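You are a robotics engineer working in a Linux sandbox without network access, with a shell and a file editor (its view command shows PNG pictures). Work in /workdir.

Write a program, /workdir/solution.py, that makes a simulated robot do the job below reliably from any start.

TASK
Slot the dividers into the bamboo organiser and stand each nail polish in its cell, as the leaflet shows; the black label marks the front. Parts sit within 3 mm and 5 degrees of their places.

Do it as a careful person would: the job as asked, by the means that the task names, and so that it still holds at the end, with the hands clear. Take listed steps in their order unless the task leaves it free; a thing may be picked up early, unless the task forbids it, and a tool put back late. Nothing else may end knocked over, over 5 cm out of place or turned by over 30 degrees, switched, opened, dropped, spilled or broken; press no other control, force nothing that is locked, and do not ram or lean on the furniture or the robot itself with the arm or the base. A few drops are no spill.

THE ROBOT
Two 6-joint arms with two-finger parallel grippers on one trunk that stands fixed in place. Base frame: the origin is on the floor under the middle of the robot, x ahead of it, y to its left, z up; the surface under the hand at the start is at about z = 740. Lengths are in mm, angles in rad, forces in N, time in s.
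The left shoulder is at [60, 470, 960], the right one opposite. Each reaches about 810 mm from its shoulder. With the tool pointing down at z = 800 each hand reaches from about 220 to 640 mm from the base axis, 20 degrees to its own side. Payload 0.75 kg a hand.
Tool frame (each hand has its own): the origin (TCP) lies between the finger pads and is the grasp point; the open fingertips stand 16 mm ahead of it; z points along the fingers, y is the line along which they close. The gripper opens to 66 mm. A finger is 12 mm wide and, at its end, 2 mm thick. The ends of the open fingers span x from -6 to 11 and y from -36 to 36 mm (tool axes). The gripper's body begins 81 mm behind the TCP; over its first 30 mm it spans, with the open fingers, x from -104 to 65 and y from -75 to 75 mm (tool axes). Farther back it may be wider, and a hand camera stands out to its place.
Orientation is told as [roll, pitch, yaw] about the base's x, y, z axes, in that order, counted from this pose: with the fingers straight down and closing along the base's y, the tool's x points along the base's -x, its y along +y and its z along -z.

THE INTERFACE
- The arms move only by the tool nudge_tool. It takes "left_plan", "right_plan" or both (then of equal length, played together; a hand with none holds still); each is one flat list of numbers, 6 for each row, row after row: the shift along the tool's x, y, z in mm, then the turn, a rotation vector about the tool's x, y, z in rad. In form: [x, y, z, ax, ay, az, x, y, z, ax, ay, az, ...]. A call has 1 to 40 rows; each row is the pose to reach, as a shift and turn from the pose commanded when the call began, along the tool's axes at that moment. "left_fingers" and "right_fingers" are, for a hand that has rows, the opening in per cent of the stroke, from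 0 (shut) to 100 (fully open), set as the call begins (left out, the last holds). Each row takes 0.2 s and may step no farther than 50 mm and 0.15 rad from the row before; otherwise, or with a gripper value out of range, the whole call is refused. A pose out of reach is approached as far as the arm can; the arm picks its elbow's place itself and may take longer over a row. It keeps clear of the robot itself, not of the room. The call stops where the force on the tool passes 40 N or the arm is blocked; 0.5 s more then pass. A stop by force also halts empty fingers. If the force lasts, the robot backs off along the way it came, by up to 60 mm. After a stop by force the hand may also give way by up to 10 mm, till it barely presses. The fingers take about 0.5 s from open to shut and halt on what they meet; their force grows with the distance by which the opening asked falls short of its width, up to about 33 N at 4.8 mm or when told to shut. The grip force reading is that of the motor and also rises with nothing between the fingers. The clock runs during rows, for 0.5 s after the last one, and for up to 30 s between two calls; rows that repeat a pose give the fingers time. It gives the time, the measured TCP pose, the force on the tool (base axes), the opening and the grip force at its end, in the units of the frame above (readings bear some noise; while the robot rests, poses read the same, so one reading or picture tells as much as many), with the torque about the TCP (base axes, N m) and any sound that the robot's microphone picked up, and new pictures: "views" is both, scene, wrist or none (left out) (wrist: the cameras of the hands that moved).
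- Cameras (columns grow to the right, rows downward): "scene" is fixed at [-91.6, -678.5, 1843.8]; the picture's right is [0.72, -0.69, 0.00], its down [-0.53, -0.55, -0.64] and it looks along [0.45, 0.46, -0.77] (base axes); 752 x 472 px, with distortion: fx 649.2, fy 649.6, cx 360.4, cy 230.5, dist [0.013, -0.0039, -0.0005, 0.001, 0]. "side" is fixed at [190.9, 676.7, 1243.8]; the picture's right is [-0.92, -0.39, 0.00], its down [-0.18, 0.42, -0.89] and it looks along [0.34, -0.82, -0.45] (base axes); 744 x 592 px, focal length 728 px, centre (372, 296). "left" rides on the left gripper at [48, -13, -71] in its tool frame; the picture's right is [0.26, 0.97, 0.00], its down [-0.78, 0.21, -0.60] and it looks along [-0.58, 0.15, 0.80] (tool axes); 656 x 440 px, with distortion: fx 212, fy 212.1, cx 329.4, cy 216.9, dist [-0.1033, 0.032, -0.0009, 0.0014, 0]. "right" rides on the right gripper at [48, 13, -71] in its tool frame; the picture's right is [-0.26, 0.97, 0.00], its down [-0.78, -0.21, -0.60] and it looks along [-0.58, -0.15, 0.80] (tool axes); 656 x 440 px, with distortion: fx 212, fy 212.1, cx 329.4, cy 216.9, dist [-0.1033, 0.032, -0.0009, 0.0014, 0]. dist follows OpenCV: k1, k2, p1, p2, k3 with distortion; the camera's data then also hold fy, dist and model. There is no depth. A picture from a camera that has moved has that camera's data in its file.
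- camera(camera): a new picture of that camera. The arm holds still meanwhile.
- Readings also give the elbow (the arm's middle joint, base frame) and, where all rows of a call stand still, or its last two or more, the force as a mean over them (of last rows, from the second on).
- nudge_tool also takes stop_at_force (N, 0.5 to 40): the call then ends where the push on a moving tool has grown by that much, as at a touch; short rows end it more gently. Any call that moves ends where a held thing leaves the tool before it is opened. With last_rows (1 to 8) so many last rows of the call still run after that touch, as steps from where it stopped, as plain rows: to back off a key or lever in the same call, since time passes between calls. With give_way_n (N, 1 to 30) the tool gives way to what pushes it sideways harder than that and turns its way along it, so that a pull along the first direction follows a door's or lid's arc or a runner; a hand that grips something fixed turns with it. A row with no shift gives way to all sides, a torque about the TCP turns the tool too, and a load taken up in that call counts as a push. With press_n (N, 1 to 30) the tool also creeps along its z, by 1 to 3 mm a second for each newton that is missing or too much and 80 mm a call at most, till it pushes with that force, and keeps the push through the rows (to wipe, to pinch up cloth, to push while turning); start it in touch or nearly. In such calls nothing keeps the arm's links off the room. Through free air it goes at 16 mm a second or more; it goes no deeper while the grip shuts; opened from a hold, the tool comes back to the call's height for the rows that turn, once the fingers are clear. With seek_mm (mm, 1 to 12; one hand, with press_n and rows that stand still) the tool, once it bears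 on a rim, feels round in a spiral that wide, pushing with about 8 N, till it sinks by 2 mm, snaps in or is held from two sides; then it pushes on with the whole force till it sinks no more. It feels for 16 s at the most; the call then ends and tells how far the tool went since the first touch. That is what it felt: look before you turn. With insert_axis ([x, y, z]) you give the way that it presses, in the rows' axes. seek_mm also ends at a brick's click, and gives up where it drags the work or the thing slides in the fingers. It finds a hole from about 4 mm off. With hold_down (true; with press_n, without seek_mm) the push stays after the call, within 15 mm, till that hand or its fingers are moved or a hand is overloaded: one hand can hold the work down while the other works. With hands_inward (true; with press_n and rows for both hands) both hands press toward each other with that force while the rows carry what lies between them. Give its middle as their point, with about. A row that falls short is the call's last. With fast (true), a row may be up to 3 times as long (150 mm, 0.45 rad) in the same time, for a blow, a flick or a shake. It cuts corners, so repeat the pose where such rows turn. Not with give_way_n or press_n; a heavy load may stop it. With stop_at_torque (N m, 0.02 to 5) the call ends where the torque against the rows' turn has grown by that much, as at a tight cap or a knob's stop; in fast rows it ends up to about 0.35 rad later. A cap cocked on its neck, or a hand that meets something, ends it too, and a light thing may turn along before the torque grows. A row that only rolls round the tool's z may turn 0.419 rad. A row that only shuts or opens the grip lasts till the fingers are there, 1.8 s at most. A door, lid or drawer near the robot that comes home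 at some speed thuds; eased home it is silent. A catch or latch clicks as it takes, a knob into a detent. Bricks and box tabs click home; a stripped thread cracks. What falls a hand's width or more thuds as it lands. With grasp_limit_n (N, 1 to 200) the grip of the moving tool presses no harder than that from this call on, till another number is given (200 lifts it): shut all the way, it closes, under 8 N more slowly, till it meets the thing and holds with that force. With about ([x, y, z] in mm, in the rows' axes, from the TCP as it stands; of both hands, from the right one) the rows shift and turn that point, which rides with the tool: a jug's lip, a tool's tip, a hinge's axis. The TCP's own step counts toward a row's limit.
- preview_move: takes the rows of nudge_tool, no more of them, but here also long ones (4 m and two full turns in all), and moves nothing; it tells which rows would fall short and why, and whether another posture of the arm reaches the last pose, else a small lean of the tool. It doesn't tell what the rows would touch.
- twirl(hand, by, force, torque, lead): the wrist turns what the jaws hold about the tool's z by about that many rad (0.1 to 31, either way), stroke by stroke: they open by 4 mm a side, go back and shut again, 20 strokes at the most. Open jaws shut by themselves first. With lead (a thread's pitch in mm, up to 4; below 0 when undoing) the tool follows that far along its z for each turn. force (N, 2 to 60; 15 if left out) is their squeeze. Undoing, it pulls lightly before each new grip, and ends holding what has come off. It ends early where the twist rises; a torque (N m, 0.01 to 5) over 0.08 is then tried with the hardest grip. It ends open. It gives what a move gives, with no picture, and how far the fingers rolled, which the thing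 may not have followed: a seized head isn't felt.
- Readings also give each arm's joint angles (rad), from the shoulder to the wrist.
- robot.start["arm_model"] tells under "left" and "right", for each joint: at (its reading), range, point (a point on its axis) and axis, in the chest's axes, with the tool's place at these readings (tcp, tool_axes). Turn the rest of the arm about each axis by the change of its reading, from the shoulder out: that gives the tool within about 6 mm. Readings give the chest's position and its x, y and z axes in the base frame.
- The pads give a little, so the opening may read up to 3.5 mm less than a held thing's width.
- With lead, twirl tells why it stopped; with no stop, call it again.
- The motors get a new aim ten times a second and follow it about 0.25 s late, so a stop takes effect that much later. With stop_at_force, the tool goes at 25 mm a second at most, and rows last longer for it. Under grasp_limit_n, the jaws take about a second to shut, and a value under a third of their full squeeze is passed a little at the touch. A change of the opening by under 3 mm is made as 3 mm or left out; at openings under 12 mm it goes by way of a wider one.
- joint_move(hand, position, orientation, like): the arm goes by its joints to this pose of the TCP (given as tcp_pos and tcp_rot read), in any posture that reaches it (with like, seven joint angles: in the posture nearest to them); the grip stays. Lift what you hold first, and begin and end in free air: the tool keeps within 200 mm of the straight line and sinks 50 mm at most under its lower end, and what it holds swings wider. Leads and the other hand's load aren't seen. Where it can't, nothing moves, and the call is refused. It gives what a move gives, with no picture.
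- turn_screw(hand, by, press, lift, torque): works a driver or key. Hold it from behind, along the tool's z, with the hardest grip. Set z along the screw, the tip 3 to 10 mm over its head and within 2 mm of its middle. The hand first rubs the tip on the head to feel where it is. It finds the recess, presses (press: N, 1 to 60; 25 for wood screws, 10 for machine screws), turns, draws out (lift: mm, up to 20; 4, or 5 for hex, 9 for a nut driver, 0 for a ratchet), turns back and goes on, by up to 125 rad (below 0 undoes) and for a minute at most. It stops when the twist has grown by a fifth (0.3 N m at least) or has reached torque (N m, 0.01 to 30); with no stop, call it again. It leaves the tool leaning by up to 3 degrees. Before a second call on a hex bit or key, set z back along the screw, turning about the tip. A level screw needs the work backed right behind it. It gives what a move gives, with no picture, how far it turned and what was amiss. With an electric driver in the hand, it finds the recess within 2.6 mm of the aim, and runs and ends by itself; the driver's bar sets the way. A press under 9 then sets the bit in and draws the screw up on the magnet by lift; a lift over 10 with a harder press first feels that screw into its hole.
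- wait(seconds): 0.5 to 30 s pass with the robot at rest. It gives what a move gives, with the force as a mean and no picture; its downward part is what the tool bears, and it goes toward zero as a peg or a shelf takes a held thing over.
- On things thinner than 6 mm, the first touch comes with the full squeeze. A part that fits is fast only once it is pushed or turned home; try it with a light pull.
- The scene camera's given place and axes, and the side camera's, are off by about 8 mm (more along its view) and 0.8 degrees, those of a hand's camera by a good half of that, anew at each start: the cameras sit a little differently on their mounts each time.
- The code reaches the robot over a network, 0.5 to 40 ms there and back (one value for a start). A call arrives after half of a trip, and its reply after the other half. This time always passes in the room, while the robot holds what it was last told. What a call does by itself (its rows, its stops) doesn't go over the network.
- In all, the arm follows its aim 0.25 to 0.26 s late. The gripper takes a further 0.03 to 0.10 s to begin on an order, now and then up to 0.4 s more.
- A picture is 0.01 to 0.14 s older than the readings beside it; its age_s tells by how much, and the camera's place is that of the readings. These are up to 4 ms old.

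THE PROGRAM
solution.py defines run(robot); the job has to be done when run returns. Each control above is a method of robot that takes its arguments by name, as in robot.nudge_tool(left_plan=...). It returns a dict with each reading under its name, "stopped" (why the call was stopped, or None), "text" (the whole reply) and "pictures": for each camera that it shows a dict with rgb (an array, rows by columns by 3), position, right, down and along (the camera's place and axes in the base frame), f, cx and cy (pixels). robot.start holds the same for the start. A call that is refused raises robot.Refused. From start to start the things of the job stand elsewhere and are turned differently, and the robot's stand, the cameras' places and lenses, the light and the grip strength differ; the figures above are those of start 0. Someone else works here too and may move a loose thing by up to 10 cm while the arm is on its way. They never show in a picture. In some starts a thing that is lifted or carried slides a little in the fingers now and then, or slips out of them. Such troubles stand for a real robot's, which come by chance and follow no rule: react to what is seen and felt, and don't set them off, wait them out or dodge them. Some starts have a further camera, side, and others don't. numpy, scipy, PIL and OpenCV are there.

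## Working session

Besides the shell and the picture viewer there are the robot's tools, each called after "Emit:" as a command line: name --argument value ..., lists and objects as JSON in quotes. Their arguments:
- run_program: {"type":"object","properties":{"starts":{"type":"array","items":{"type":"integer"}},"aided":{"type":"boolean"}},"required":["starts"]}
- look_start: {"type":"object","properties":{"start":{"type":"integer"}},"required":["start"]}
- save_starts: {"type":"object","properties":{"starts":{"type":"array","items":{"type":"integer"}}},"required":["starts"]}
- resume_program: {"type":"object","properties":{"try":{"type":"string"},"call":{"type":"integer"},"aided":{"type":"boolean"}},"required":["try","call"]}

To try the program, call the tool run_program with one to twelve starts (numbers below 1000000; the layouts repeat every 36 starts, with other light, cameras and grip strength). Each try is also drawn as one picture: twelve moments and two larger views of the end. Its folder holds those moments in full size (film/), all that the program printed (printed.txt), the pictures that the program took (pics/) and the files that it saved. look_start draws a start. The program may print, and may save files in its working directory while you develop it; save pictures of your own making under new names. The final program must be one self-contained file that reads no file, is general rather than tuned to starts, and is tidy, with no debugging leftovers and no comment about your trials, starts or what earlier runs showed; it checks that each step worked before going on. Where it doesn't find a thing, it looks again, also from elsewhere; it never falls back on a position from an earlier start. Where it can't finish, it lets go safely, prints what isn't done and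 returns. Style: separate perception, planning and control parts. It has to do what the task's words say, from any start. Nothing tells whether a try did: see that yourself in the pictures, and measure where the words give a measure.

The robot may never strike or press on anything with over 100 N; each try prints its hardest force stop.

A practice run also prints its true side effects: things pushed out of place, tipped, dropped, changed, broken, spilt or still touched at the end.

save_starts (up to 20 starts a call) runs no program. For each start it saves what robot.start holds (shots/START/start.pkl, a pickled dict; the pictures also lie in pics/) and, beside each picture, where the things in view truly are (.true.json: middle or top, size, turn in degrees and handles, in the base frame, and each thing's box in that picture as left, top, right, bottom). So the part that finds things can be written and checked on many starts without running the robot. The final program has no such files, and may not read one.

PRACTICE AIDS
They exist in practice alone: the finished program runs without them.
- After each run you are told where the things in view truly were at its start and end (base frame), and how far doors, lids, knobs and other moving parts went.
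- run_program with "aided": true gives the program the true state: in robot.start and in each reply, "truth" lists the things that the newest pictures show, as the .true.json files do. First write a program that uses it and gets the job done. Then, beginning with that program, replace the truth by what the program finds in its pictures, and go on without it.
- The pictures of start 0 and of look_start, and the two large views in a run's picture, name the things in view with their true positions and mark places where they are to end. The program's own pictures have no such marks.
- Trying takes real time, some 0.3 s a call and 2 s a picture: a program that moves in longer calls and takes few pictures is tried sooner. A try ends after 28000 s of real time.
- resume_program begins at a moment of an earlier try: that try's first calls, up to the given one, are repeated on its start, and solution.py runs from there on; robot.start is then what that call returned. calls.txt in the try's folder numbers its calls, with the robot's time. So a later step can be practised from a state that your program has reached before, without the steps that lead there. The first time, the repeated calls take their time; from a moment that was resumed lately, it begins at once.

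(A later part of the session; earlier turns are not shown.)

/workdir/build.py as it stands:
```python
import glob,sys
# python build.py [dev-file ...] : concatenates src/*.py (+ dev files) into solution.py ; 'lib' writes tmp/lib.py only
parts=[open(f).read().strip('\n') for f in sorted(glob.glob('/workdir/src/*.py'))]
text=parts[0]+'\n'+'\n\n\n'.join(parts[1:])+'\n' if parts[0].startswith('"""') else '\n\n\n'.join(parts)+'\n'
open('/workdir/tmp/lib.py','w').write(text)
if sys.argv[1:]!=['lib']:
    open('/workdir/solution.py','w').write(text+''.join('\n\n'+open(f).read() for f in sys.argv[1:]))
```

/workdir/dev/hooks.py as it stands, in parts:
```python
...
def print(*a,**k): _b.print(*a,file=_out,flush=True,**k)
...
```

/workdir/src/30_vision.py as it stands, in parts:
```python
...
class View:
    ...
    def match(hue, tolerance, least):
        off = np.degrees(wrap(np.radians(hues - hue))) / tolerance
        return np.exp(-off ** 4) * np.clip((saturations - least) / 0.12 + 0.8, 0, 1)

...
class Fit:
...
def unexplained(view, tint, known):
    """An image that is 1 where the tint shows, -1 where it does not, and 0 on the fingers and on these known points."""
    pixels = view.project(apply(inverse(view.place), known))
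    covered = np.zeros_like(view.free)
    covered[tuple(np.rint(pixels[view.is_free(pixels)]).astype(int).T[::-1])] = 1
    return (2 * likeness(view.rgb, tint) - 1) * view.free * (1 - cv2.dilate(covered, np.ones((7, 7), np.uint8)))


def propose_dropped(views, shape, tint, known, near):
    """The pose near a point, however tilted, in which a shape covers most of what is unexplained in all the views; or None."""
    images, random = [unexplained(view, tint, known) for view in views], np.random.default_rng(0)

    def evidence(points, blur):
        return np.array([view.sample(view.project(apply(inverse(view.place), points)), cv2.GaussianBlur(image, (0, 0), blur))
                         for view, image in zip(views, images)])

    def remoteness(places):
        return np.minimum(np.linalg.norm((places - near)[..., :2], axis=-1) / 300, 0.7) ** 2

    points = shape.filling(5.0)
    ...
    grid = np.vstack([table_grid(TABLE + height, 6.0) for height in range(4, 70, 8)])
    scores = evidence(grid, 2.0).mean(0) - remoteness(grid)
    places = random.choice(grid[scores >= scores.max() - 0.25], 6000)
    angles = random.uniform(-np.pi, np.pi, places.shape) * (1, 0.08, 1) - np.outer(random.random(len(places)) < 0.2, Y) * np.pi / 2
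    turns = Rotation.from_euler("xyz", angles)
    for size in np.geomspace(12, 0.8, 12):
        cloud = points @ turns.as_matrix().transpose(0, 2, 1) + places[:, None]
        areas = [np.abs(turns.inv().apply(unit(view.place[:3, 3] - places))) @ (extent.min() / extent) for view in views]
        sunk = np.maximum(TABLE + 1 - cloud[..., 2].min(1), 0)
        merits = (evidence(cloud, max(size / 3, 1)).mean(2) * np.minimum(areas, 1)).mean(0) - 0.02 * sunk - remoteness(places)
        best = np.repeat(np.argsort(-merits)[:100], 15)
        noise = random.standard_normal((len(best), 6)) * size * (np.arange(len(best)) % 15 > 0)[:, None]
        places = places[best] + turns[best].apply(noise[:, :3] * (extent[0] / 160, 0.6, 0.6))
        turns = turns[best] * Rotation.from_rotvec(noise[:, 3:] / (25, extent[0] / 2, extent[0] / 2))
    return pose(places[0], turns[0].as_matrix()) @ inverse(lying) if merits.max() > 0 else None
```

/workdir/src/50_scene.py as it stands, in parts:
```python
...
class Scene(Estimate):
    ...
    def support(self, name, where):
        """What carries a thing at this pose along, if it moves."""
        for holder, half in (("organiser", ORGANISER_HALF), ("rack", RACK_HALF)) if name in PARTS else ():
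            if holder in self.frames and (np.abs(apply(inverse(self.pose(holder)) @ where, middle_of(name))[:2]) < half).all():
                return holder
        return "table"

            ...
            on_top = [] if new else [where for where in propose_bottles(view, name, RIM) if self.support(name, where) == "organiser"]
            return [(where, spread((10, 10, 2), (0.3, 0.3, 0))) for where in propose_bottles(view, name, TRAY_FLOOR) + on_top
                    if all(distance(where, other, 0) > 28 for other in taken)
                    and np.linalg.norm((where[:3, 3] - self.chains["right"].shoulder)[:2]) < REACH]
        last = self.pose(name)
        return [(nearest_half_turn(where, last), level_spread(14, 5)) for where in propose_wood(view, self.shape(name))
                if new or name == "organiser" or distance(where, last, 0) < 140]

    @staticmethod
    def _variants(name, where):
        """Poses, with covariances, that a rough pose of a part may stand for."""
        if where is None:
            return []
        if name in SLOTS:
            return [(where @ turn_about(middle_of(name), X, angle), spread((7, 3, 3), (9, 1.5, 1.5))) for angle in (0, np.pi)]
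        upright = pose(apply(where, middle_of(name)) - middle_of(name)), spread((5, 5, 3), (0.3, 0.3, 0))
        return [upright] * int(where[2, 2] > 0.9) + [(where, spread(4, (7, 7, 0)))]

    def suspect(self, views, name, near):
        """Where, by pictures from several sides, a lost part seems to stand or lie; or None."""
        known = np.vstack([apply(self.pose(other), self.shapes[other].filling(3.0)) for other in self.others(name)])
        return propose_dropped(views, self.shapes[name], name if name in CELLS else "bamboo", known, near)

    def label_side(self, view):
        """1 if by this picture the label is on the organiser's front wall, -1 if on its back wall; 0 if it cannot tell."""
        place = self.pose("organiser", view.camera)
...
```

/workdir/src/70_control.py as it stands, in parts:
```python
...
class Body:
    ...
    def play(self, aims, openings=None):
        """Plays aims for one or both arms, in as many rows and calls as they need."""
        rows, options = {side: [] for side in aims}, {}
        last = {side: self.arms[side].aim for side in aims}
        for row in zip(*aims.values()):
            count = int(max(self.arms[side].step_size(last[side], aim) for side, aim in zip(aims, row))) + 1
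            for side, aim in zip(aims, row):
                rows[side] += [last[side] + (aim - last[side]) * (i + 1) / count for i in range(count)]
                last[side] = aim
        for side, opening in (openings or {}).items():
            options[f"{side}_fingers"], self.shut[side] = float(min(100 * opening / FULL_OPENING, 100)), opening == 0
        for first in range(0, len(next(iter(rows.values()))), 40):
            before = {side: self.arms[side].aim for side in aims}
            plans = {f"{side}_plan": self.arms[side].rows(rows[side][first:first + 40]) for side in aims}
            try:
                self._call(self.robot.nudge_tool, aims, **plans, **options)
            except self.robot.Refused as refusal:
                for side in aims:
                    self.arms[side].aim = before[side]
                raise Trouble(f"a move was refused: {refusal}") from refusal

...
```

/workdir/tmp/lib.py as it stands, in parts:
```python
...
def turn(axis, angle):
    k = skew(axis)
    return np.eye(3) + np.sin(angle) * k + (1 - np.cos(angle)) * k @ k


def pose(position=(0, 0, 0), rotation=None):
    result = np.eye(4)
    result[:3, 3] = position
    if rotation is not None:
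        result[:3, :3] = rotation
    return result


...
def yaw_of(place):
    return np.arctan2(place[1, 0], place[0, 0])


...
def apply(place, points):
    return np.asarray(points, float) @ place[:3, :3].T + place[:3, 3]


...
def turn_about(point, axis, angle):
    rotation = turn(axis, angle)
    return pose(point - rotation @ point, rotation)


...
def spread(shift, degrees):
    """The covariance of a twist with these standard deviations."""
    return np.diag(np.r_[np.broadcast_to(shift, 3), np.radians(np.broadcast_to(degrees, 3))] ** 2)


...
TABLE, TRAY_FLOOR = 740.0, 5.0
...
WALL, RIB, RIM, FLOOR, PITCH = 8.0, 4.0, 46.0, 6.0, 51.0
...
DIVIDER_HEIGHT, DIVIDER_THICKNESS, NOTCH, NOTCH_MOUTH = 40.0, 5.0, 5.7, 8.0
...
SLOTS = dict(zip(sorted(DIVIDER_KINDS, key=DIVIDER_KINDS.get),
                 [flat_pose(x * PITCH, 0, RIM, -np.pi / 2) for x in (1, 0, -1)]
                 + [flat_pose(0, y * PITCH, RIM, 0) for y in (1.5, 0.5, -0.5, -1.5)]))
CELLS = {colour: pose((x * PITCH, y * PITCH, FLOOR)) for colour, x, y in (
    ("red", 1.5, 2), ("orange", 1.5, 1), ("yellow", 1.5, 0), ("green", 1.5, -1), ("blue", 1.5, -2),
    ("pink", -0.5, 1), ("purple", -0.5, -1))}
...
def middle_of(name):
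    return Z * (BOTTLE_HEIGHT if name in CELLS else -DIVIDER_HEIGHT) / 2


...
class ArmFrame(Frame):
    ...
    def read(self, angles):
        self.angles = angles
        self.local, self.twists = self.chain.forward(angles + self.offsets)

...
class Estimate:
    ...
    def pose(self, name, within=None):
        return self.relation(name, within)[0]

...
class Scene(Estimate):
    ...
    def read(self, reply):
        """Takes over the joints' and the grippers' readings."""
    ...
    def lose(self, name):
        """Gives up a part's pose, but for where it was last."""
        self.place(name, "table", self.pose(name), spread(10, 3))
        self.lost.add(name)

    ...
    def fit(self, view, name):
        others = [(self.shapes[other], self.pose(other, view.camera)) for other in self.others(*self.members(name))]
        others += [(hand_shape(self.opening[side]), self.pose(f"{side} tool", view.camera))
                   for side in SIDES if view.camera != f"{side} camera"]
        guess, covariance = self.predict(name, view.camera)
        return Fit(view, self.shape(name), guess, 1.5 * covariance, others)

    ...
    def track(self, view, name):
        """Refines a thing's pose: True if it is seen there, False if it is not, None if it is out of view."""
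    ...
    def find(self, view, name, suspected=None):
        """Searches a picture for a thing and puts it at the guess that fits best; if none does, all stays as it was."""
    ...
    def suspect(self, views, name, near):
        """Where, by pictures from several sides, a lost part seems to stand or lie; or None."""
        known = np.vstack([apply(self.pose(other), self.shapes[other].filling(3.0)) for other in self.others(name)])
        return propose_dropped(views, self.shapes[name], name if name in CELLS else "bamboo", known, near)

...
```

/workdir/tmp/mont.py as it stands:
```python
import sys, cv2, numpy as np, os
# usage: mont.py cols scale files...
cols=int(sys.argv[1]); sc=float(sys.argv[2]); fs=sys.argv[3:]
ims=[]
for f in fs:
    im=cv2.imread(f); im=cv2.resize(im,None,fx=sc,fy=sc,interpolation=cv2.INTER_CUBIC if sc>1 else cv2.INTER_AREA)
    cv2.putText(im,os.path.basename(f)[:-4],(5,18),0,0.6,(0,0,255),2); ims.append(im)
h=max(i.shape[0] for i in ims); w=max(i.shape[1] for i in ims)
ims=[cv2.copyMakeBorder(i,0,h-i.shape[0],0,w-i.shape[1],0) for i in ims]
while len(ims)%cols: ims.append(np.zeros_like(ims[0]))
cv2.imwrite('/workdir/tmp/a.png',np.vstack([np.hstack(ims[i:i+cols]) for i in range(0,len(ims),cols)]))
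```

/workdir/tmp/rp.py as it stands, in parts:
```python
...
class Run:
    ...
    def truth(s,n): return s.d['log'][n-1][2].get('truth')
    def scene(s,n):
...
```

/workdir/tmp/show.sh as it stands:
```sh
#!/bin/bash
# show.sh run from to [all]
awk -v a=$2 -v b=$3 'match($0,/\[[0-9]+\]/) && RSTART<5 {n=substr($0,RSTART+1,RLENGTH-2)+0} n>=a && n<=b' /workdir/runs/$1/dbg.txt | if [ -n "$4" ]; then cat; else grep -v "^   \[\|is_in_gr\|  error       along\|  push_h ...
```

View /workdir/tmp/a.png

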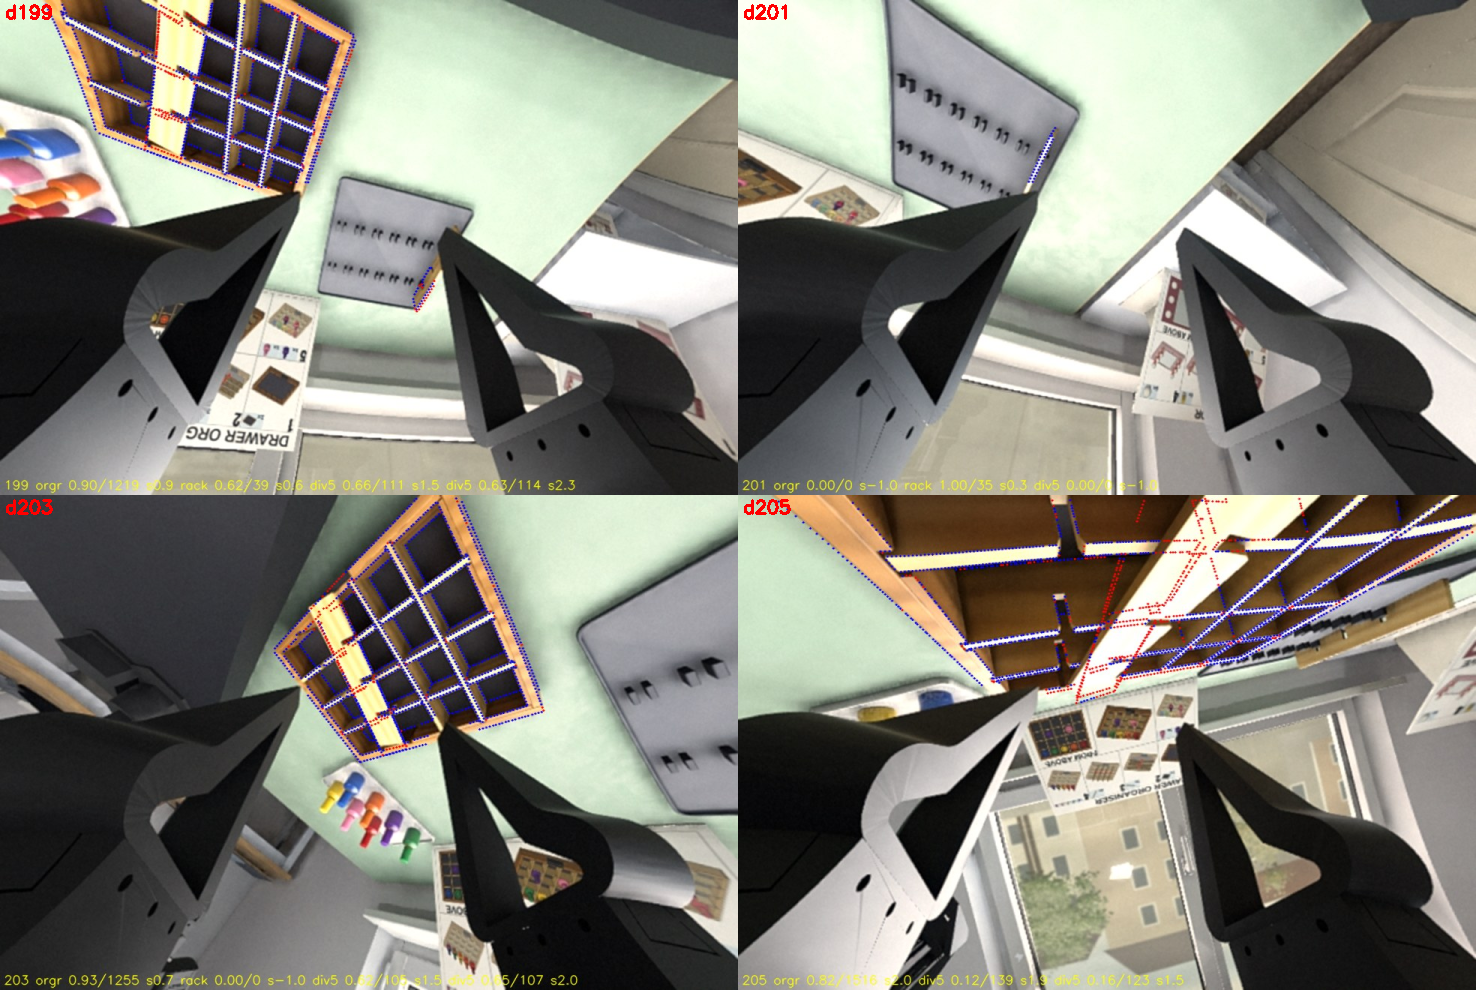

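```bash
cd /workdir && cat tmp/t26.py; python tmp/mont.py 2 0.9 runs/032_start8/pics/$(ls runs/032_start8/pics | grep png | sort -n | tail -13 | head -1) runs/032_start8/pics/$(ls runs/032_start8/pics | grep png | sort -n | tail -12 | head -1) >/dev/null; cp tmp/a.png tmp/b.png; python tmp/mont.py 2 0.75 $(ls runs/032_start8/d{19,20}*.jpg | tail -4)
```

```text
from rp import *
import time
r=Run(sys.argv[1]); name=sys.argv[2]; ns=[int(a) for a in sys.argv[3:]]
views=[]
for n in ns:
    sc,v=r.scene(n); near=apply(sc.pose(name),middle_of(name)); sc.lose(name); sc.track(v,'organiser'); sc.track(v,'rack'); views.append(v)
near=apply(r.scene(ns[0])[0].pose(name),middle_of(name))
t=time.time(); w=sc.suspect(views,name,near); print(time.time()-t); print(w,apply(w,middle_of(name)))
print([(t['name'],t['centre'],t['tilt'],t['yaw']) for t in r.truth(ns[0]) if t['tilt']>5])
ims=[]
for n,vv in zip(ns,views):
    sc,v=r.scene(n); sc.lose(name); sc.track(v,'organiser'); sc.track(v,'rack')
    ok=sc.find(v,name,w); p=sc.pose(name); f=sc.fit(v,name); print(n,ok,apply(p,middle_of(name)),p[:3,2],sc.parent(name),f.share,f.in_view)
    im=draw(vv,[f] if ok else [],1.0)
    for q in vv.project(apply(inverse(vv.place)@w,sc.shapes[name].surface())): cv2.circle(im,tuple(int(c) for c in q),1,(0,255,0),-1)
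    ims.append(im)
ims.append(cv2.cvtColor((likeness(vv.rgb,name if name in CELLS else 'bamboo')*255).astype(np.uint8),cv2.COLOR_GRAY2BGR))
sheet(ims,2)
if ok:
    g=plan_grip(sc,sc.chains[hand_for(name)],name,[]); print(g,crowding(g,sc.obstacles(name)),inverse(p)@g.tool)
```

View /workdir/tmp/b.png

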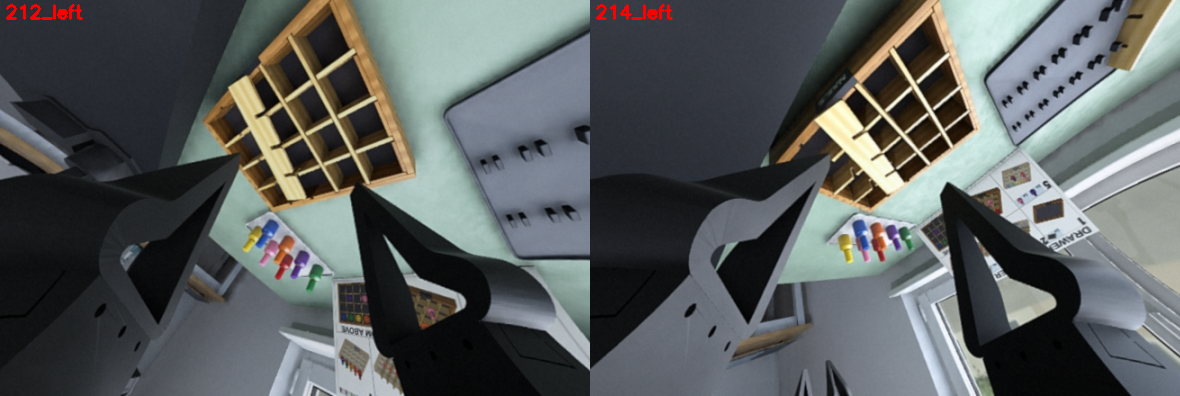

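```bash
cd /workdir && python - <<'E'
def sub(p,old,new):
    s=open(p).read(); assert old in s,(p,old); open(p,'w').write(s.replace(old,new))
p='src/30_vision.py'
sub(p,'''        sunk = np.maximum(TABLE + 1 - cloud[..., 2].min(1), 0)
        merits = (evidence(cloud, max(size / 3, 1)).mean(2) * np.minimum(areas, 1)).mean(0) - 0.02 * sunk - remoteness(places)
''','''        sunk = np.maximum(TABLE + 1 - cloud[..., 2].min(1), 0) / 50 + 2 * np.isfinite(solid.query(cloud, distance_upper_bound=2.5)[0]).mean(1)
        merits = (evidence(cloud, max(size / 3, 1)).mean(2) * np.minimum(areas, 1)).mean(0) - sunk - remoteness(places)
''')
sub(p,'''    images, random = [unexplained(view, tint, known) for view in views], np.random.default_rng(0)
''','''    images, solid, random = [unexplained(view, tint, known) for view in views], cKDTree(known), np.random.default_rng(0)
''')
sub('src/70_control.py',"FULL_OPENING, 100)), opening == 0","FULL_OPENING, 100)), bool(opening == 0)")
E
python build.py lib; grep -l "INJECTED\|slipped" runs/0{2[4-9],3}*/dbg.txt; cat > tmp/t45.py <<'E'
# replays the first round of every seek of some runs; prints suspect and tracked errors against the truth
from rp import *
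import time,re
for run in sys.argv[1:]:
    R=Run(run); lines=open(R.dir+'/dbg.txt').read().split('\n'); last=None
    for l in lines:
        m=re.match(r'\[(\d+)\] t=\d+ seek (.*)',l)
        if not m: continue
        n0,name=int(m.group(1)),m.group(2)
        ns=[n for n in R.order if n>n0][:6]
        if len(ns)<3 or R.truth(ns[0]) is None: continue
        sc0=R.scene(ns[0])[0]; near=apply(sc0.pose(name),middle_of(name))
        key=(name,n0//60)
        if key==last: continue
        last=key
        def err(sc,p):
            O=[t for n in ns for t in (R.truth(n) or []) if ('bottle' in t['name'])==(name in CELLS) and ('bottle' in t['name'] or 'divider' in t['name'] and 'tray' not in t['name'])]
            w=apply(p,middle_of(name)); odd=[t for t in O if t['tilt']>5 or t['centre'][2]>800] or O
            t=min(odd,key=lambda t:np.linalg.norm(t['centre']-w)); return '%s t%d/%d'%((t['centre']-w).round(),t['tilt'],np.degrees(np.arccos(p[2,2])))
        views=[]
        for n in ns[:3]:
            sc,v=R.scene(n); sc.lose(name); sc.track(v,'organiser'); sc.track(v,'rack'); views.append(v)
        t=time.time(); w=sc.suspect(views,name,near); out='%s %d %s %.1fs: '%(run,n0,name,time.time()-t)
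        if w is None: print(out,'None'); continue
        out+=err(sc,w)
        for n in ns[:3]:
            sc,v=R.scene(n); sc.lose(name); sc.track(v,'organiser'); sc.track(v,'rack')
            out+=' | '+(err(sc,sc.pose(name))+' %.2f'%sc.fit(v,name).share if sc.find(v,name,w) else '-')
        print(out.replace('.]',']').replace('. ',' '),flush=True)
E
cd tmp; python t45.py 032_start8 032_start15 031_start25
```

```text
runs/024_start47/dbg.txt
runs/024_start51/dbg.txt
runs/025_start51/dbg.txt
runs/026_start51/dbg.txt
runs/027_start51/dbg.txt
runs/028_start43/dbg.txt
runs/028_start62/dbg.txt
runs/029_start98/dbg.txt
runs/031_start25/dbg.txt
runs/032_start15/dbg.txt
runs/032_start8/dbg.txt
032_start8 179 divider 5 1.1s: [-11   0   0] t90/111 | [ -5 -12  -9] t90/85 0.83 | [-3 -4 -4] t90/77 0.81 | [-2 -6 -5] t90/83 0.89
032_start15 182 divider 5 1.1s: [-2 -2 -0] t90/102 | [-2 -5 -2] t90/83 0.91 | [-1 -3 -3] t90/83 0.91 | [-2 -3 -1] t90/82 0.96
032_start15 263 divider 5 1.1s: [ 4  3 11] t90/97 | [-2  7 12] t90/74 0.68 | - | -
031_start25 279 orange 1.1s: [-1  2 29] t0/125 | [ 0 -2 -0] t0/0 0.80 | [ 2 -3  0] t0/0 0.72 | [ 2 -2 -1] t0/0 0.90
031_start25 307 orange 1.1s: [  8 -17  28] t0/109 | [ 1 -2 -1] t0/0 0.92 | [ 3 -2 -0] t0/0 0.84 | [ 2 -2 -1] t0/0 0.85
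031_start25 363 orange 1.0s: [ 7 -7 28] t0/162 | [ 1 -3 -1] t0/0 0.80 | [ 2 -3 -1] t0/0 0.91 | [ 2 -2 -1] t0/0 0.89
031_start25 447 orange 1.1s: [  8 -17  28] t0/111 | [ 1 -2 -1] t0/0 0.79 | [ 3 -3 -1] t0/0 0.76 | [ 2 -2 -1] t0/0 0.89
031_start25 539 yellow 0.8s: [ 12  19 -17] t102/40 | - | [ 13  20 -19] t102/39 0.66 | -
```

```bash
cd /workdir && python - <<'E'
def sub(p,old,new):
    s=open(p).read(); assert old in s,(p,old); open(p,'w').write(s.replace(old,new))
p='src/50_scene.py'
sub(p,'''    @staticmethod
    def _variants(name, where):
        """Poses, with covariances, that a rough pose of a part may stand for."""
        if where is None:
            return []
        if name in SLOTS:
            return [(where @ turn_about(middle_of(name), X, angle), spread((7, 3, 3), (9, 1.5, 1.5))) for angle in (0, np.pi)]
        upright = pose(apply(where, middle_of(name)) - middle_of(name)), spread((5, 5, 3), (0.3, 0.3, 0))
        return [upright] * int(where[2, 2] > 0.9) + [(where, spread(4, (7, 7, 0)))]
''','''    def _variants(self, name, where):
        """Poses, with covariances, that a rough pose of a part may stand for: also standing quite upright or lying quite flat."""
        if where is None:
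            return []
        middle = apply(where, middle_of(name))
        if name in CELLS:
            upright = pose(middle - middle_of(name)), spread((5, 5, 3), (0.3, 0.3, 0))
            return [upright] * int(where[2, 2] > 0.9) + [(where, spread(4, (7, 7, 0)))]
        variants = [(where, spread((7, 3, 3), (9, 1.5, 1.5)))]
        height = TABLE + DIVIDER_THICKNESS / 2 + RIM * (self.support(name, where) == "organiser")
        if abs(where[2, 1]) > 0.8 and abs(middle[2] - height) < 15:
            flat = pose((*middle[:2], height), turn(Z, yaw_of(where)) @ turn(X, np.pi / 2)) @ pose(-middle_of(name))
            variants.append((flat, spread((8, 1, 6), (1, 2.5, 0.5))))
        return [(place @ turn_about(middle_of(name), X, angle), covariance) for place, covariance in variants for angle in (0, np.pi)]
''')
E
python build.py lib; cd tmp; (python t45.py 032_start8 032_start15 024_start47 024_start51 025_start51 > a.txt 2>&1 & python t45.py 026_start51 027_start51 028_start43 028_start62 029_start98 > b.txt 2>&1; wait; cat a.txt b.txt)
```

```text
032_start8 179 divider 5 1.2s: [-11   0   0] t90/111 | [ -5 -12  -9] t90/85 0.83 | [-1 -4 -1] t90/89 0.95 | [-2 -6 -5] t90/83 0.89
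032_start15 182 divider 5 1.2s: [-2 -2 -0] t90/102 | [-2 -5 -2] t90/83 0.91 | [-1 -3 -1] t90/89 0.90 | [-2 -3 -1] t90/82 0.96
032_start15 263 divider 5 1.3s: [ 4  3 11] t90/97 | [-1 -4 -1] t90/88 0.79 | [-0 -3 -1] t90/89 0.92 | [-1 -3 -1] t90/88 0.93
024_start47 41 red 1.5s: [ 48 339  61] t0/2 | [ 46 339  63] t0/0 1.00 | [ 47 338  61] t0/0 0.95 | [ 48 339  60] t0/0 0.88
024_start47 77 orange 0.8s: [5 3 2] t91/91 | [4 1 2] t91/90 0.92 | [ 5  1 -1] t91/90 0.75 | [4 0 2] t91/90 0.94
024_start51 42 divider 2 1.8s: [ 2 -4 -1] t90/93 | [ 2 -3  1] t90/89 1.00 | [ 1 -4  2] t90/88 0.98 | [ 2 -4  1] t90/88 0.98
024_start51 70 divider 2 1.4s: [ 4 -3 -2] t90/90 | [ 2 -3  0] t90/90 1.00 | [ 2 -3  2] t90/88 0.97 | [ 2 -3  1] t90/88 1.00
024_start51 126 divider 2 1.2s: [ 4 -1  0] t90/90 | [ 2 -2  0] t90/89 0.99 | [ 1 -2  2] t90/88 0.94 | [ 2 -2  1] t90/89 1.00
024_start51 182 divider 2 1.2s: [ 4 -1 -1] t90/90 | [ 2 -1  1] t90/89 0.99 | [ 2 -2  2] t90/88 0.99 | [ 2 -1  1] t90/88 1.00
025_start51 42 divider 2 1.1s: [ 1 -5  0] t90/91 | [ 2 -4  1] t90/89 0.99 | [ 1 -5  2] t90/89 0.99 | [ 2 -4  2] t90/87 0.99
025_start51 146 divider 4 1.4s: [-8 -5  9] t90/83 | [ 1 -3  3] t90/89 1.00 | [-0 -4  4] t90/96 0.94 | [ 1 -4  2] t90/90 0.99
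025_start51 198 divider 4 1.1s: [-1 -2 13] t90/107 | [2 1 6] t90/88 1.00 | [-2 -2  6] t90/113 0.80 | [ 1 -1  5] t90/90 1.00
025_start51 254 divider 4 1.1s: [ 5 -3 12] t90/72 | [1 1 6] t90/88 1.00 | [-3 -3  8] t90/106 0.94 | [ 1 -2  6] t90/91 0.99
025_start51 318 divider 4 1.0s: [-2 -3 12] t90/105 | [2 0 5] t90/88 1.00 | [-2 -3  8] t90/102 0.94 | [ 1 -1  4] t90/92 1.00
026_start51 39 divider 2 1.1s: [ 3 -3  1] t90/89 | [ 3 -3  1] t90/89 1.00 | [ 2 -4  0] t90/90 0.96 | [ 2 -4  0] t90/90 1.00
027_start51 42 divider 2 1.4s: [ 3 -4 -1] t90/87 | [ 2 -4  1] t90/89 1.00 | [ 1 -4  0] t90/90 0.96 | [ 2 -4  1] t90/90 0.99
027_start51 80 divider 2 1.4s: [19  5 15] t90/80 | - | - | [ 5  6 15] t90/102 0.60
027_start51 152 divider 4 1.5s: [ 1 -5  7] t90/84 | [ 2 -3  3] t90/87 1.00 | [ 1 -4  2] t90/92 0.95 | [ 2 -3  2] t90/89 1.00
027_start51 241 divider 6 1.5s: [ 1 -9  3] t112/104 | [-1 -2  1] t112/103 0.99 | [-1 -2 -1] t112/114 0.96 | [-1 -2 -1] t112/102 0.94
028_start43 123 divider 1 1.2s: [-9 -0  5] t90/65 | [-6 -0  1] t90/93 0.76 | [-10  -2  -5] t90/92 0.67 | [-7 -3 -2] t90/85 0.96
028_start43 299 divider 1 1.9s: [-10  -1   1] t180/19 | [-8 -1 -1] t180/0 0.89 | [-14  -1   2] t180/3 0.88 | [-7 -2 -2] t180/0 0.88
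028_start43 340 divider 1 1.9s: [-7  1  3] t180/13 | [-7 -1 -1] t180/0 0.89 | [-8 -1 -1] t180/0 0.93 | [-9  0  2] t180/0 0.91
028_start62 81 divider 4 1.3s: [-215 -236   70] t6/5 | [-217 -237   66] t6/0 0.90 | [-217 -237   65] t6/0 1.00 | [-217 -237   65] t6/0 0.93
028_start62 252 divider 3 1.4s: [-1  1 -1] t5/9 | [-1  2 -1] t5/5 0.98 | [-2  1 -2] t5/5 0.99 | [-2  2 -0] t5/5 0.99
028_start62 482 divider 3 1.3s: [-2  1 -8] t7/9 | [-1  1  0] t7/6 0.92 | [ 0 -1 -4] t7/6 0.93 | [-3 -0 13] t7/1 0.98
029_start98 310 divider 3 1.5s: [-0  1 -2] t92/83 | [-1  2 -3] t92/90 1.00 | [-1  1 -3] t92/89 1.00 | [-1  2 -2] t92/88 0.99
```

```bash
cd /workdir && python build.py dev/hooks.py
```

```text
(no output)
```

Emit:
run_program --starts '[8,15]' --aided true

```text
start 8: the program ran to its end; ended at 807 s after 398 calls; force stops 0; side effects: org frame is still touched; picture: runs/033_start8/film.png
truly, at the start (base frame, mm): long divider middle [559.0, 334.0, 765.0], turned -1.0 degrees; long divider middle [559.0, 268.0, 765.0], turned -1.0 degrees; long divider middle [558.0, 202.0, 765.0], turned -1.0 degrees; short divider middle [560.0, 367.0, 765.0], turned -1.0 degrees; short divider middle [559.0, 301.0, 765.0], turned -1.0 degrees; short divider middle [558.0, 235.0, 765.0], turned -1.0 degrees; short divider middle [558.0, 169.0, 765.0], turned -1.0 degrees; nail polish bottle middle [592.0, -337.0, 784.0], turned -90.0 degrees; nail polish bottle middle [528.0, -263.0, 784.0], turned -90.0 degrees; nail polish bottle middle [464.0, -337.0, 784.0], turned -90.0 degrees; nail polish bottle middle [656.0, -263.0, 784.0], turned -90.0 degrees; nail polish bottle middle [464.0, -263.0, 784.0], turned -90.0 degrees; nail polish bottle middle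 [528.0, -337.0, 784.0], turned -90.0 degrees; nail polish bottle middle [592.0, -263.0, 784.0], turned -90.0 degrees; divider tray middle [559.0, 268.0, 749.0], turned -91.0 degrees; bamboo organiser middle [540.0, -40.0, 763.0], turned -90.0 degrees
truly, at the end (base frame, mm): long divider middle [322.0, -48.0, 766.0], turned -151.0 degrees; long divider middle [347.0, -92.0, 766.0], turned -151.0 degrees; long divider middle [373.0, -137.0, 766.0], turned -151.0 degrees; short divider middle [560.0, 367.0, 765.0], turned -1.0 degrees; short divider middle [349.0, -96.0, 788.0], turned 126.0 degrees; short divider middle [370.0, -79.0, 766.0], turned -60.0 degrees; short divider middle [415.0, -55.0, 766.0], turned -61.0 degrees; nail polish bottle middle [592.0, -337.0, 784.0], turned -90.0 degrees; nail polish bottle middle [528.0, -263.0, 784.0], turned -90.0 degrees; nail polish bottle middle [464.0, -337.0, 784.0], turned -90.0 degrees; nail polish bottle middle [656.0, -263.0, 784.0], turned -90.0 degrees; nail polish bottle middle [464.0, -263.0, 784.0], turned -90.0 degrees; nail polish bottle middle [528.0, -337.0, 784.0], turned -90.0 degrees; nail polish bottle middle [592.0, -263.0, 784.0], turned -90.0 degrees; white tray middle [560.0, -300.0, 745.0], turned -90.0 degrees; divider tray middle [559.0, 268.0, 749.0], turned -91.0 degrees
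[178] INJECTED DROP
[181] TROUBLE short divider 5 slipped out of the fingers
[212] TROUBLE short divider 5 cannot be brought to its place as it is held
[220] TROUBLE short divider 5 is not in the fingers
[241] TROUBLE short divider 5 is not in the fingers
[268] TROUBLE stopped in row 4 (left hand): the held thing left the tool; the commanded pose is now the measur
[290] TROUBLE short divider 5 is not in the fingers
[311] TROUBLE short divider 5 is not in the fingers
[347] TROUBLE short divider 5 is not in the fingers
[383] TROUBLE short divider 5 is not in the fingers
[397] TROUBLE there is no free way for the organiser
[397] TROUBLE there is no free way for the organiser
[397] TROUBLE there is no free way for the organiser
Stopped: there is no free way for the organiser. Not in place: short divider 5, short divider 7, the red bottl
[397] TROUBLE there is no free way for the organiser
[397] TROUBLE there is no free way for the organiser
[397] TROUBLE there is no free way for the organiser
[397] TROUBLE there is no free way for the organiser
The organiser is not back where it stood: there is no free way for the organiser
calls 398 looks 148 real 794 cpu 100

start 15: the program ran to its end; ended at 1118 s after 591 calls; force stops 0; side effects: none; picture: runs/033_start15/film.png
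truly, at the start (base frame, mm): long divider middle [612.0, 375.0, 765.0], turned 0.0 degrees; long divider middle [611.0, 309.0, 765.0], turned 0.0 degrees; long divider middle [611.0, 243.0, 765.0], turned 0.0 degrees; short divider middle [612.0, 408.0, 765.0], turned 0.0 degrees; short divider middle [611.0, 342.0, 765.0], turned 0.0 degrees; short divider middle [611.0, 276.0, 765.0], turned 0.0 degrees; short divider middle [611.0, 210.0, 765.0], turned 0.0 degrees; nail polish bottle middle [642.0, -287.0, 784.0], turned -90.0 degrees; nail polish bottle middle [578.0, -213.0, 784.0], turned -90.0 degrees; nail polish bottle middle [514.0, -287.0, 784.0], turned -90.0 degrees; nail polish bottle middle [706.0, -213.0, 784.0], turned -90.0 degrees; nail polish bottle middle [514.0, -213.0, 784.0], turned -90.0 degrees; nail polish bottle middle [578.0, -287.0, 784.0], turned -90.0 degrees; nail polish bottle middle [642.0, -213.0, 784.0], turned -90.0 degrees
truly, at the end (base frame, mm): long divider middle [535.0, 10.0, 766.0], turned -90.0 degrees; long divider middle [585.0, 10.0, 766.0], turned -90.0 degrees; long divider middle [637.0, 11.0, 766.0], turned -90.0 degrees; short divider middle [586.0, -67.0, 766.0], turned 0.0 degrees; short divider middle [586.0, -15.0, 766.0], turned -180.0 degrees; short divider middle [586.0, 36.0, 766.0], turned 0.0 degrees; short divider middle [586.0, 87.0, 766.0], turned 0.0 degrees; nail polish bottle middle [660.0, 112.0, 785.0], turned -90.0 degrees; nail polish bottle middle [662.0, 61.0, 785.0], turned -89.0 degrees; nail polish bottle middle [662.0, 10.0, 785.0], turned -149.0 degrees; nail polish bottle middle [663.0, -41.0, 785.0], turned -21.0 degrees; nail polish bottle middle [662.0, -91.0, 785.0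], turned -90.0 degrees; nail polish bottle middle [561.0, 61.0, 785.0], turned -89.0 degrees; nail polish bottle middle [560.0, -41.0, 785.0], turned -90.0 degrees; divider tray middle [611.0, 308.0, 749.0], turned -90.0 degrees; white tray middle [610.0, -250.0, 745.0], turned -90.0 degrees
[112] TROUBLE long divider 6 does not find its second groove
[199] INJECTED DROP
[202] TROUBLE short divider 5 slipped out of the fingers
[231] TROUBLE short divider 5 cannot be brought to its place as it is held
[239] TROUBLE short divider 5 is not in the fingers
[347] INJECTED DROP
[350] TROUBLE the orange bottle slipped out of the fingers
[385] INJECTED DROP
[388] TROUBLE the yellow bottle slipped out of the fingers
[421] TROUBLE the yellow bottle cannot be brought to its place as it is held
[457] INJECTED DROP
[460] TROUBLE the green bottle slipped out of the fingers
[514] INJECTED DROP
[517] TROUBLE the pink bottle slipped out of the fingers
calls 591 looks 200 real 1118 cpu 104
```

```bash
cd /workdir && tmp/show.sh 033_start8 181 398 | grep -v "suspect" | cut -c1-170; tmp/show.sh 033_start15 100 260 | grep -v "suspect" | grep -v "hover  \|enter_" | cut -c1-170
```

```text
[181] TROUBLE short divider 5 slipped out of the fingers
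[182] t=350 seek divider 5
[194] t=370 take divider 5
      grip divider 5 [313. -60. 793.] z-axis [-0.38 -0.92  0.08] x-axis [-0.92  0.38 -0.  ] open 59 width 5 crowd 62 held [ 15. -14. -13.] tilt 46
      grip divider 5 [312. -61. 788.] z-axis [-0.38 -0.92  0.01] x-axis [-0.92  0.38  0.  ] open 56 width 40 crowd 9 held [ 22. -12. -20.] tilt -85
[204] t=392 hover divider 5
[204] t=392 set_down left
      rest [349.  84. 788.] z-axis [ 0.18  0.98 -0.  ] x-axis [ 0.98 -0.18 -0.  ]
[212] TROUBLE short divider 5 cannot be brought to its place as it is held
[212] t=413 take divider 5
      grip divider 5 [349.  84. 788.] z-axis [ 0.18  0.98 -0.  ] x-axis [ 0.98 -0.18 -0.  ] open 63 width 5 crowd 36 held [-25. -13. -17.] tilt 0
[220] TROUBLE short divider 5 is not in the fingers
[222] t=435 seek divider 5
[234] t=458 take divider 5
      grip divider 5 [345.  68. 788.] z-axis [ 0.09  1.   -0.03] x-axis [-1.    0.09 -0.  ] open 64 width 5 crowd 28 held [-26.  17. -14.] tilt 0
[241] TROUBLE short divider 5 is not in the fingers
[243] t=477 seek divider 5
[255] t=501 take divider 5
      grip divider 5 [336.   0. 792.] z-axis [-0.18 -0.98  0.07] x-axis [-0.98  0.18 -0.01] open 60 width 5 crowd 88 held [ 20. -18.  -9.] tilt 34
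      grip divider 5 [341.  38. 791.] z-axis [0.18 0.98 0.05] x-axis [-0.98  0.18  0.01] open 61 width 5 crowd 45 held [ 25.  12. -17.] tilt 0
      grip divider 5 [337.  -0. 789.] z-axis [-0.18 -0.98 -0.  ] x-axis [-0.98  0.18  0.  ] open 63 width 5 crowd 75 held [ 20. -20. -10.] tilt 30
      grip divider 5 [342.  39. 791.] z-axis [0.18 0.98 0.06] x-axis [-0.98  0.18  0.01] open 60 width 5 crowd 44 held [ 25.  12. -17.] tilt 0
[268] TROUBLE stopped in row 4 (left hand): the held thing left the tool; the commanded pose is now the measured one
[271] t=543 seek divider 5
[283] t=567 take divider 5
      grip divider 5 [339.   9. 787.] z-axis [ 0.17  0.98 -0.06] x-axis [-0.99  0.17 -0.01] open 65 width 5 crowd 24 held [ 26.  17. -14.] tilt 0
[290] TROUBLE short divider 5 is not in the fingers
[292] t=587 seek divider 5
[304] t=611 take divider 5
      grip divider 5 [336.  -6. 788.] z-axis [ 0.14  0.99 -0.04] x-axis [-0.99  0.14 -0.01] open 65 width 5 crowd 23 held [ 26.  17. -14.] tilt 0
[311] TROUBLE short divider 5 is not in the fingers
[313] t=630 seek divider 5
[325] t=654 slide
[339] t=678 take divider 5
      grip divider 5 [381. -44. 788.] z-axis [ 0.76  0.65 -0.02] x-axis [-0.65  0.76 -0.  ] open 64 width 5 crowd 50 held [ 23.  17. -14.] tilt 10
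[347] TROUBLE short divider 5 is not in the fingers
[349] t=700 seek divider 5
[361] t=723 slide
[375] t=744 take divider 5
      grip divider 5 [373. -58. 788.] z-axis [ 0.76  0.65 -0.  ] x-axis [-0.65  0.76 -0.  ] open 63 width 5 crowd 37 held [ 23.  16. -14.] tilt 10
[383] TROUBLE short divider 5 is not in the fingers
[385] t=766 seek divider 5
[397] t=790 slide
[397] TROUBLE there is no free way for the organiser
[397] t=790 slide
[397] TROUBLE there is no free way for the organiser
[397] t=790 slide
[397] TROUBLE there is no free way for the organiser
Stopped: there is no free way for the organiser. Not in place: short divider 5, short divider 7, the red bottle, the orange bottle, the yellow bottle, the green bottle, t
[397] t=790 withdraw
[397] t=790 slide
[397] TROUBLE there is no free way for the organiser
[397] t=790 slide
[397] TROUBLE there is no free way for the organiser
[397] t=790 slide
[397] TROUBLE there is no free way for the organiser
[397] t=790 slide
[397] TROUBLE there is no free way for the organiser
The organiser is not back where it stood: there is no free way for the organiser
calls 398 looks 148 real 794 cpu 100
[112] TROUBLE long divider 6 does not find its second groove
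[113] t=227 hover divider 6
[127] t=250 push_home divider 6
      error divider 6 1.1 [ 0.1 -0.1  0.6]
[133] t=259 take divider 1
      grip divider 1 [609. 214. 784.] z-axis [0. 0. 1.] x-axis [ 1. -0. -0.] open 19 width 5 crowd 0 held [-22.  -0. -15.] tilt 10
[141] t=275 hover divider 1
[155] t=302 push_home divider 1
      error divider 1 0.9 [0.3 0.1 0.4]
[161] t=311 take divider 3
      grip divider 3 [609. 280. 784.] z-axis [ 0. -0.  1.] x-axis [ 1. -0. -0.] open 19 width 5 crowd 0 held [-22.   0. -15.] tilt 10
[169] t=326 hover divider 3
[183] t=353 push_home divider 3
      error divider 3 1.2 [ 0.4 -0.3  0.7]
[189] t=363 take divider 5
      grip divider 5 [609. 346. 784.] z-axis [ 0. -0.  1.] x-axis [ 1. -0. -0.] open 19 width 5 crowd 0 held [-22.   0. -15.] tilt 10
[197] t=378 hover divider 5
[199] INJECTED DROP
[202] TROUBLE short divider 5 slipped out of the fingers
[203] t=395 seek divider 5
[215] t=415 take divider 5
      grip divider 5 [314. -62. 789.] z-axis [-0.41 -0.91  0.05] x-axis [-0.91  0.41 -0.01] open 56 width 40 crowd 6 held [ 22. -12. -20.] tilt 103
[223] t=433 hover divider 5
[223] t=433 set_down left
      rest [348.  80. 788.] z-axis [ 0.17  0.99 -0.01] x-axis [ 0.99 -0.17 -0.  ]
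[231] TROUBLE short divider 5 cannot be brought to its place as it is held
[231] t=453 take divider 5
      grip divider 5 [348.  80. 788.] z-axis [ 0.17  0.99 -0.01] x-axis [ 0.99 -0.17 -0.  ] open 63 width 5 crowd 37 held [-25. -13. -17.] tilt -0
[239] TROUBLE short divider 5 is not in the fingers
[241] t=477 seek divider 5
[253] t=501 take divider 5
      grip divider 5 [348.  65. 788.] z-axis [ 0.15  0.99 -0.03] x-axis [-0.99  0.15  0.  ] open 64 width 5 crowd 25 held [ 25.  17. -14.] tilt -0
```

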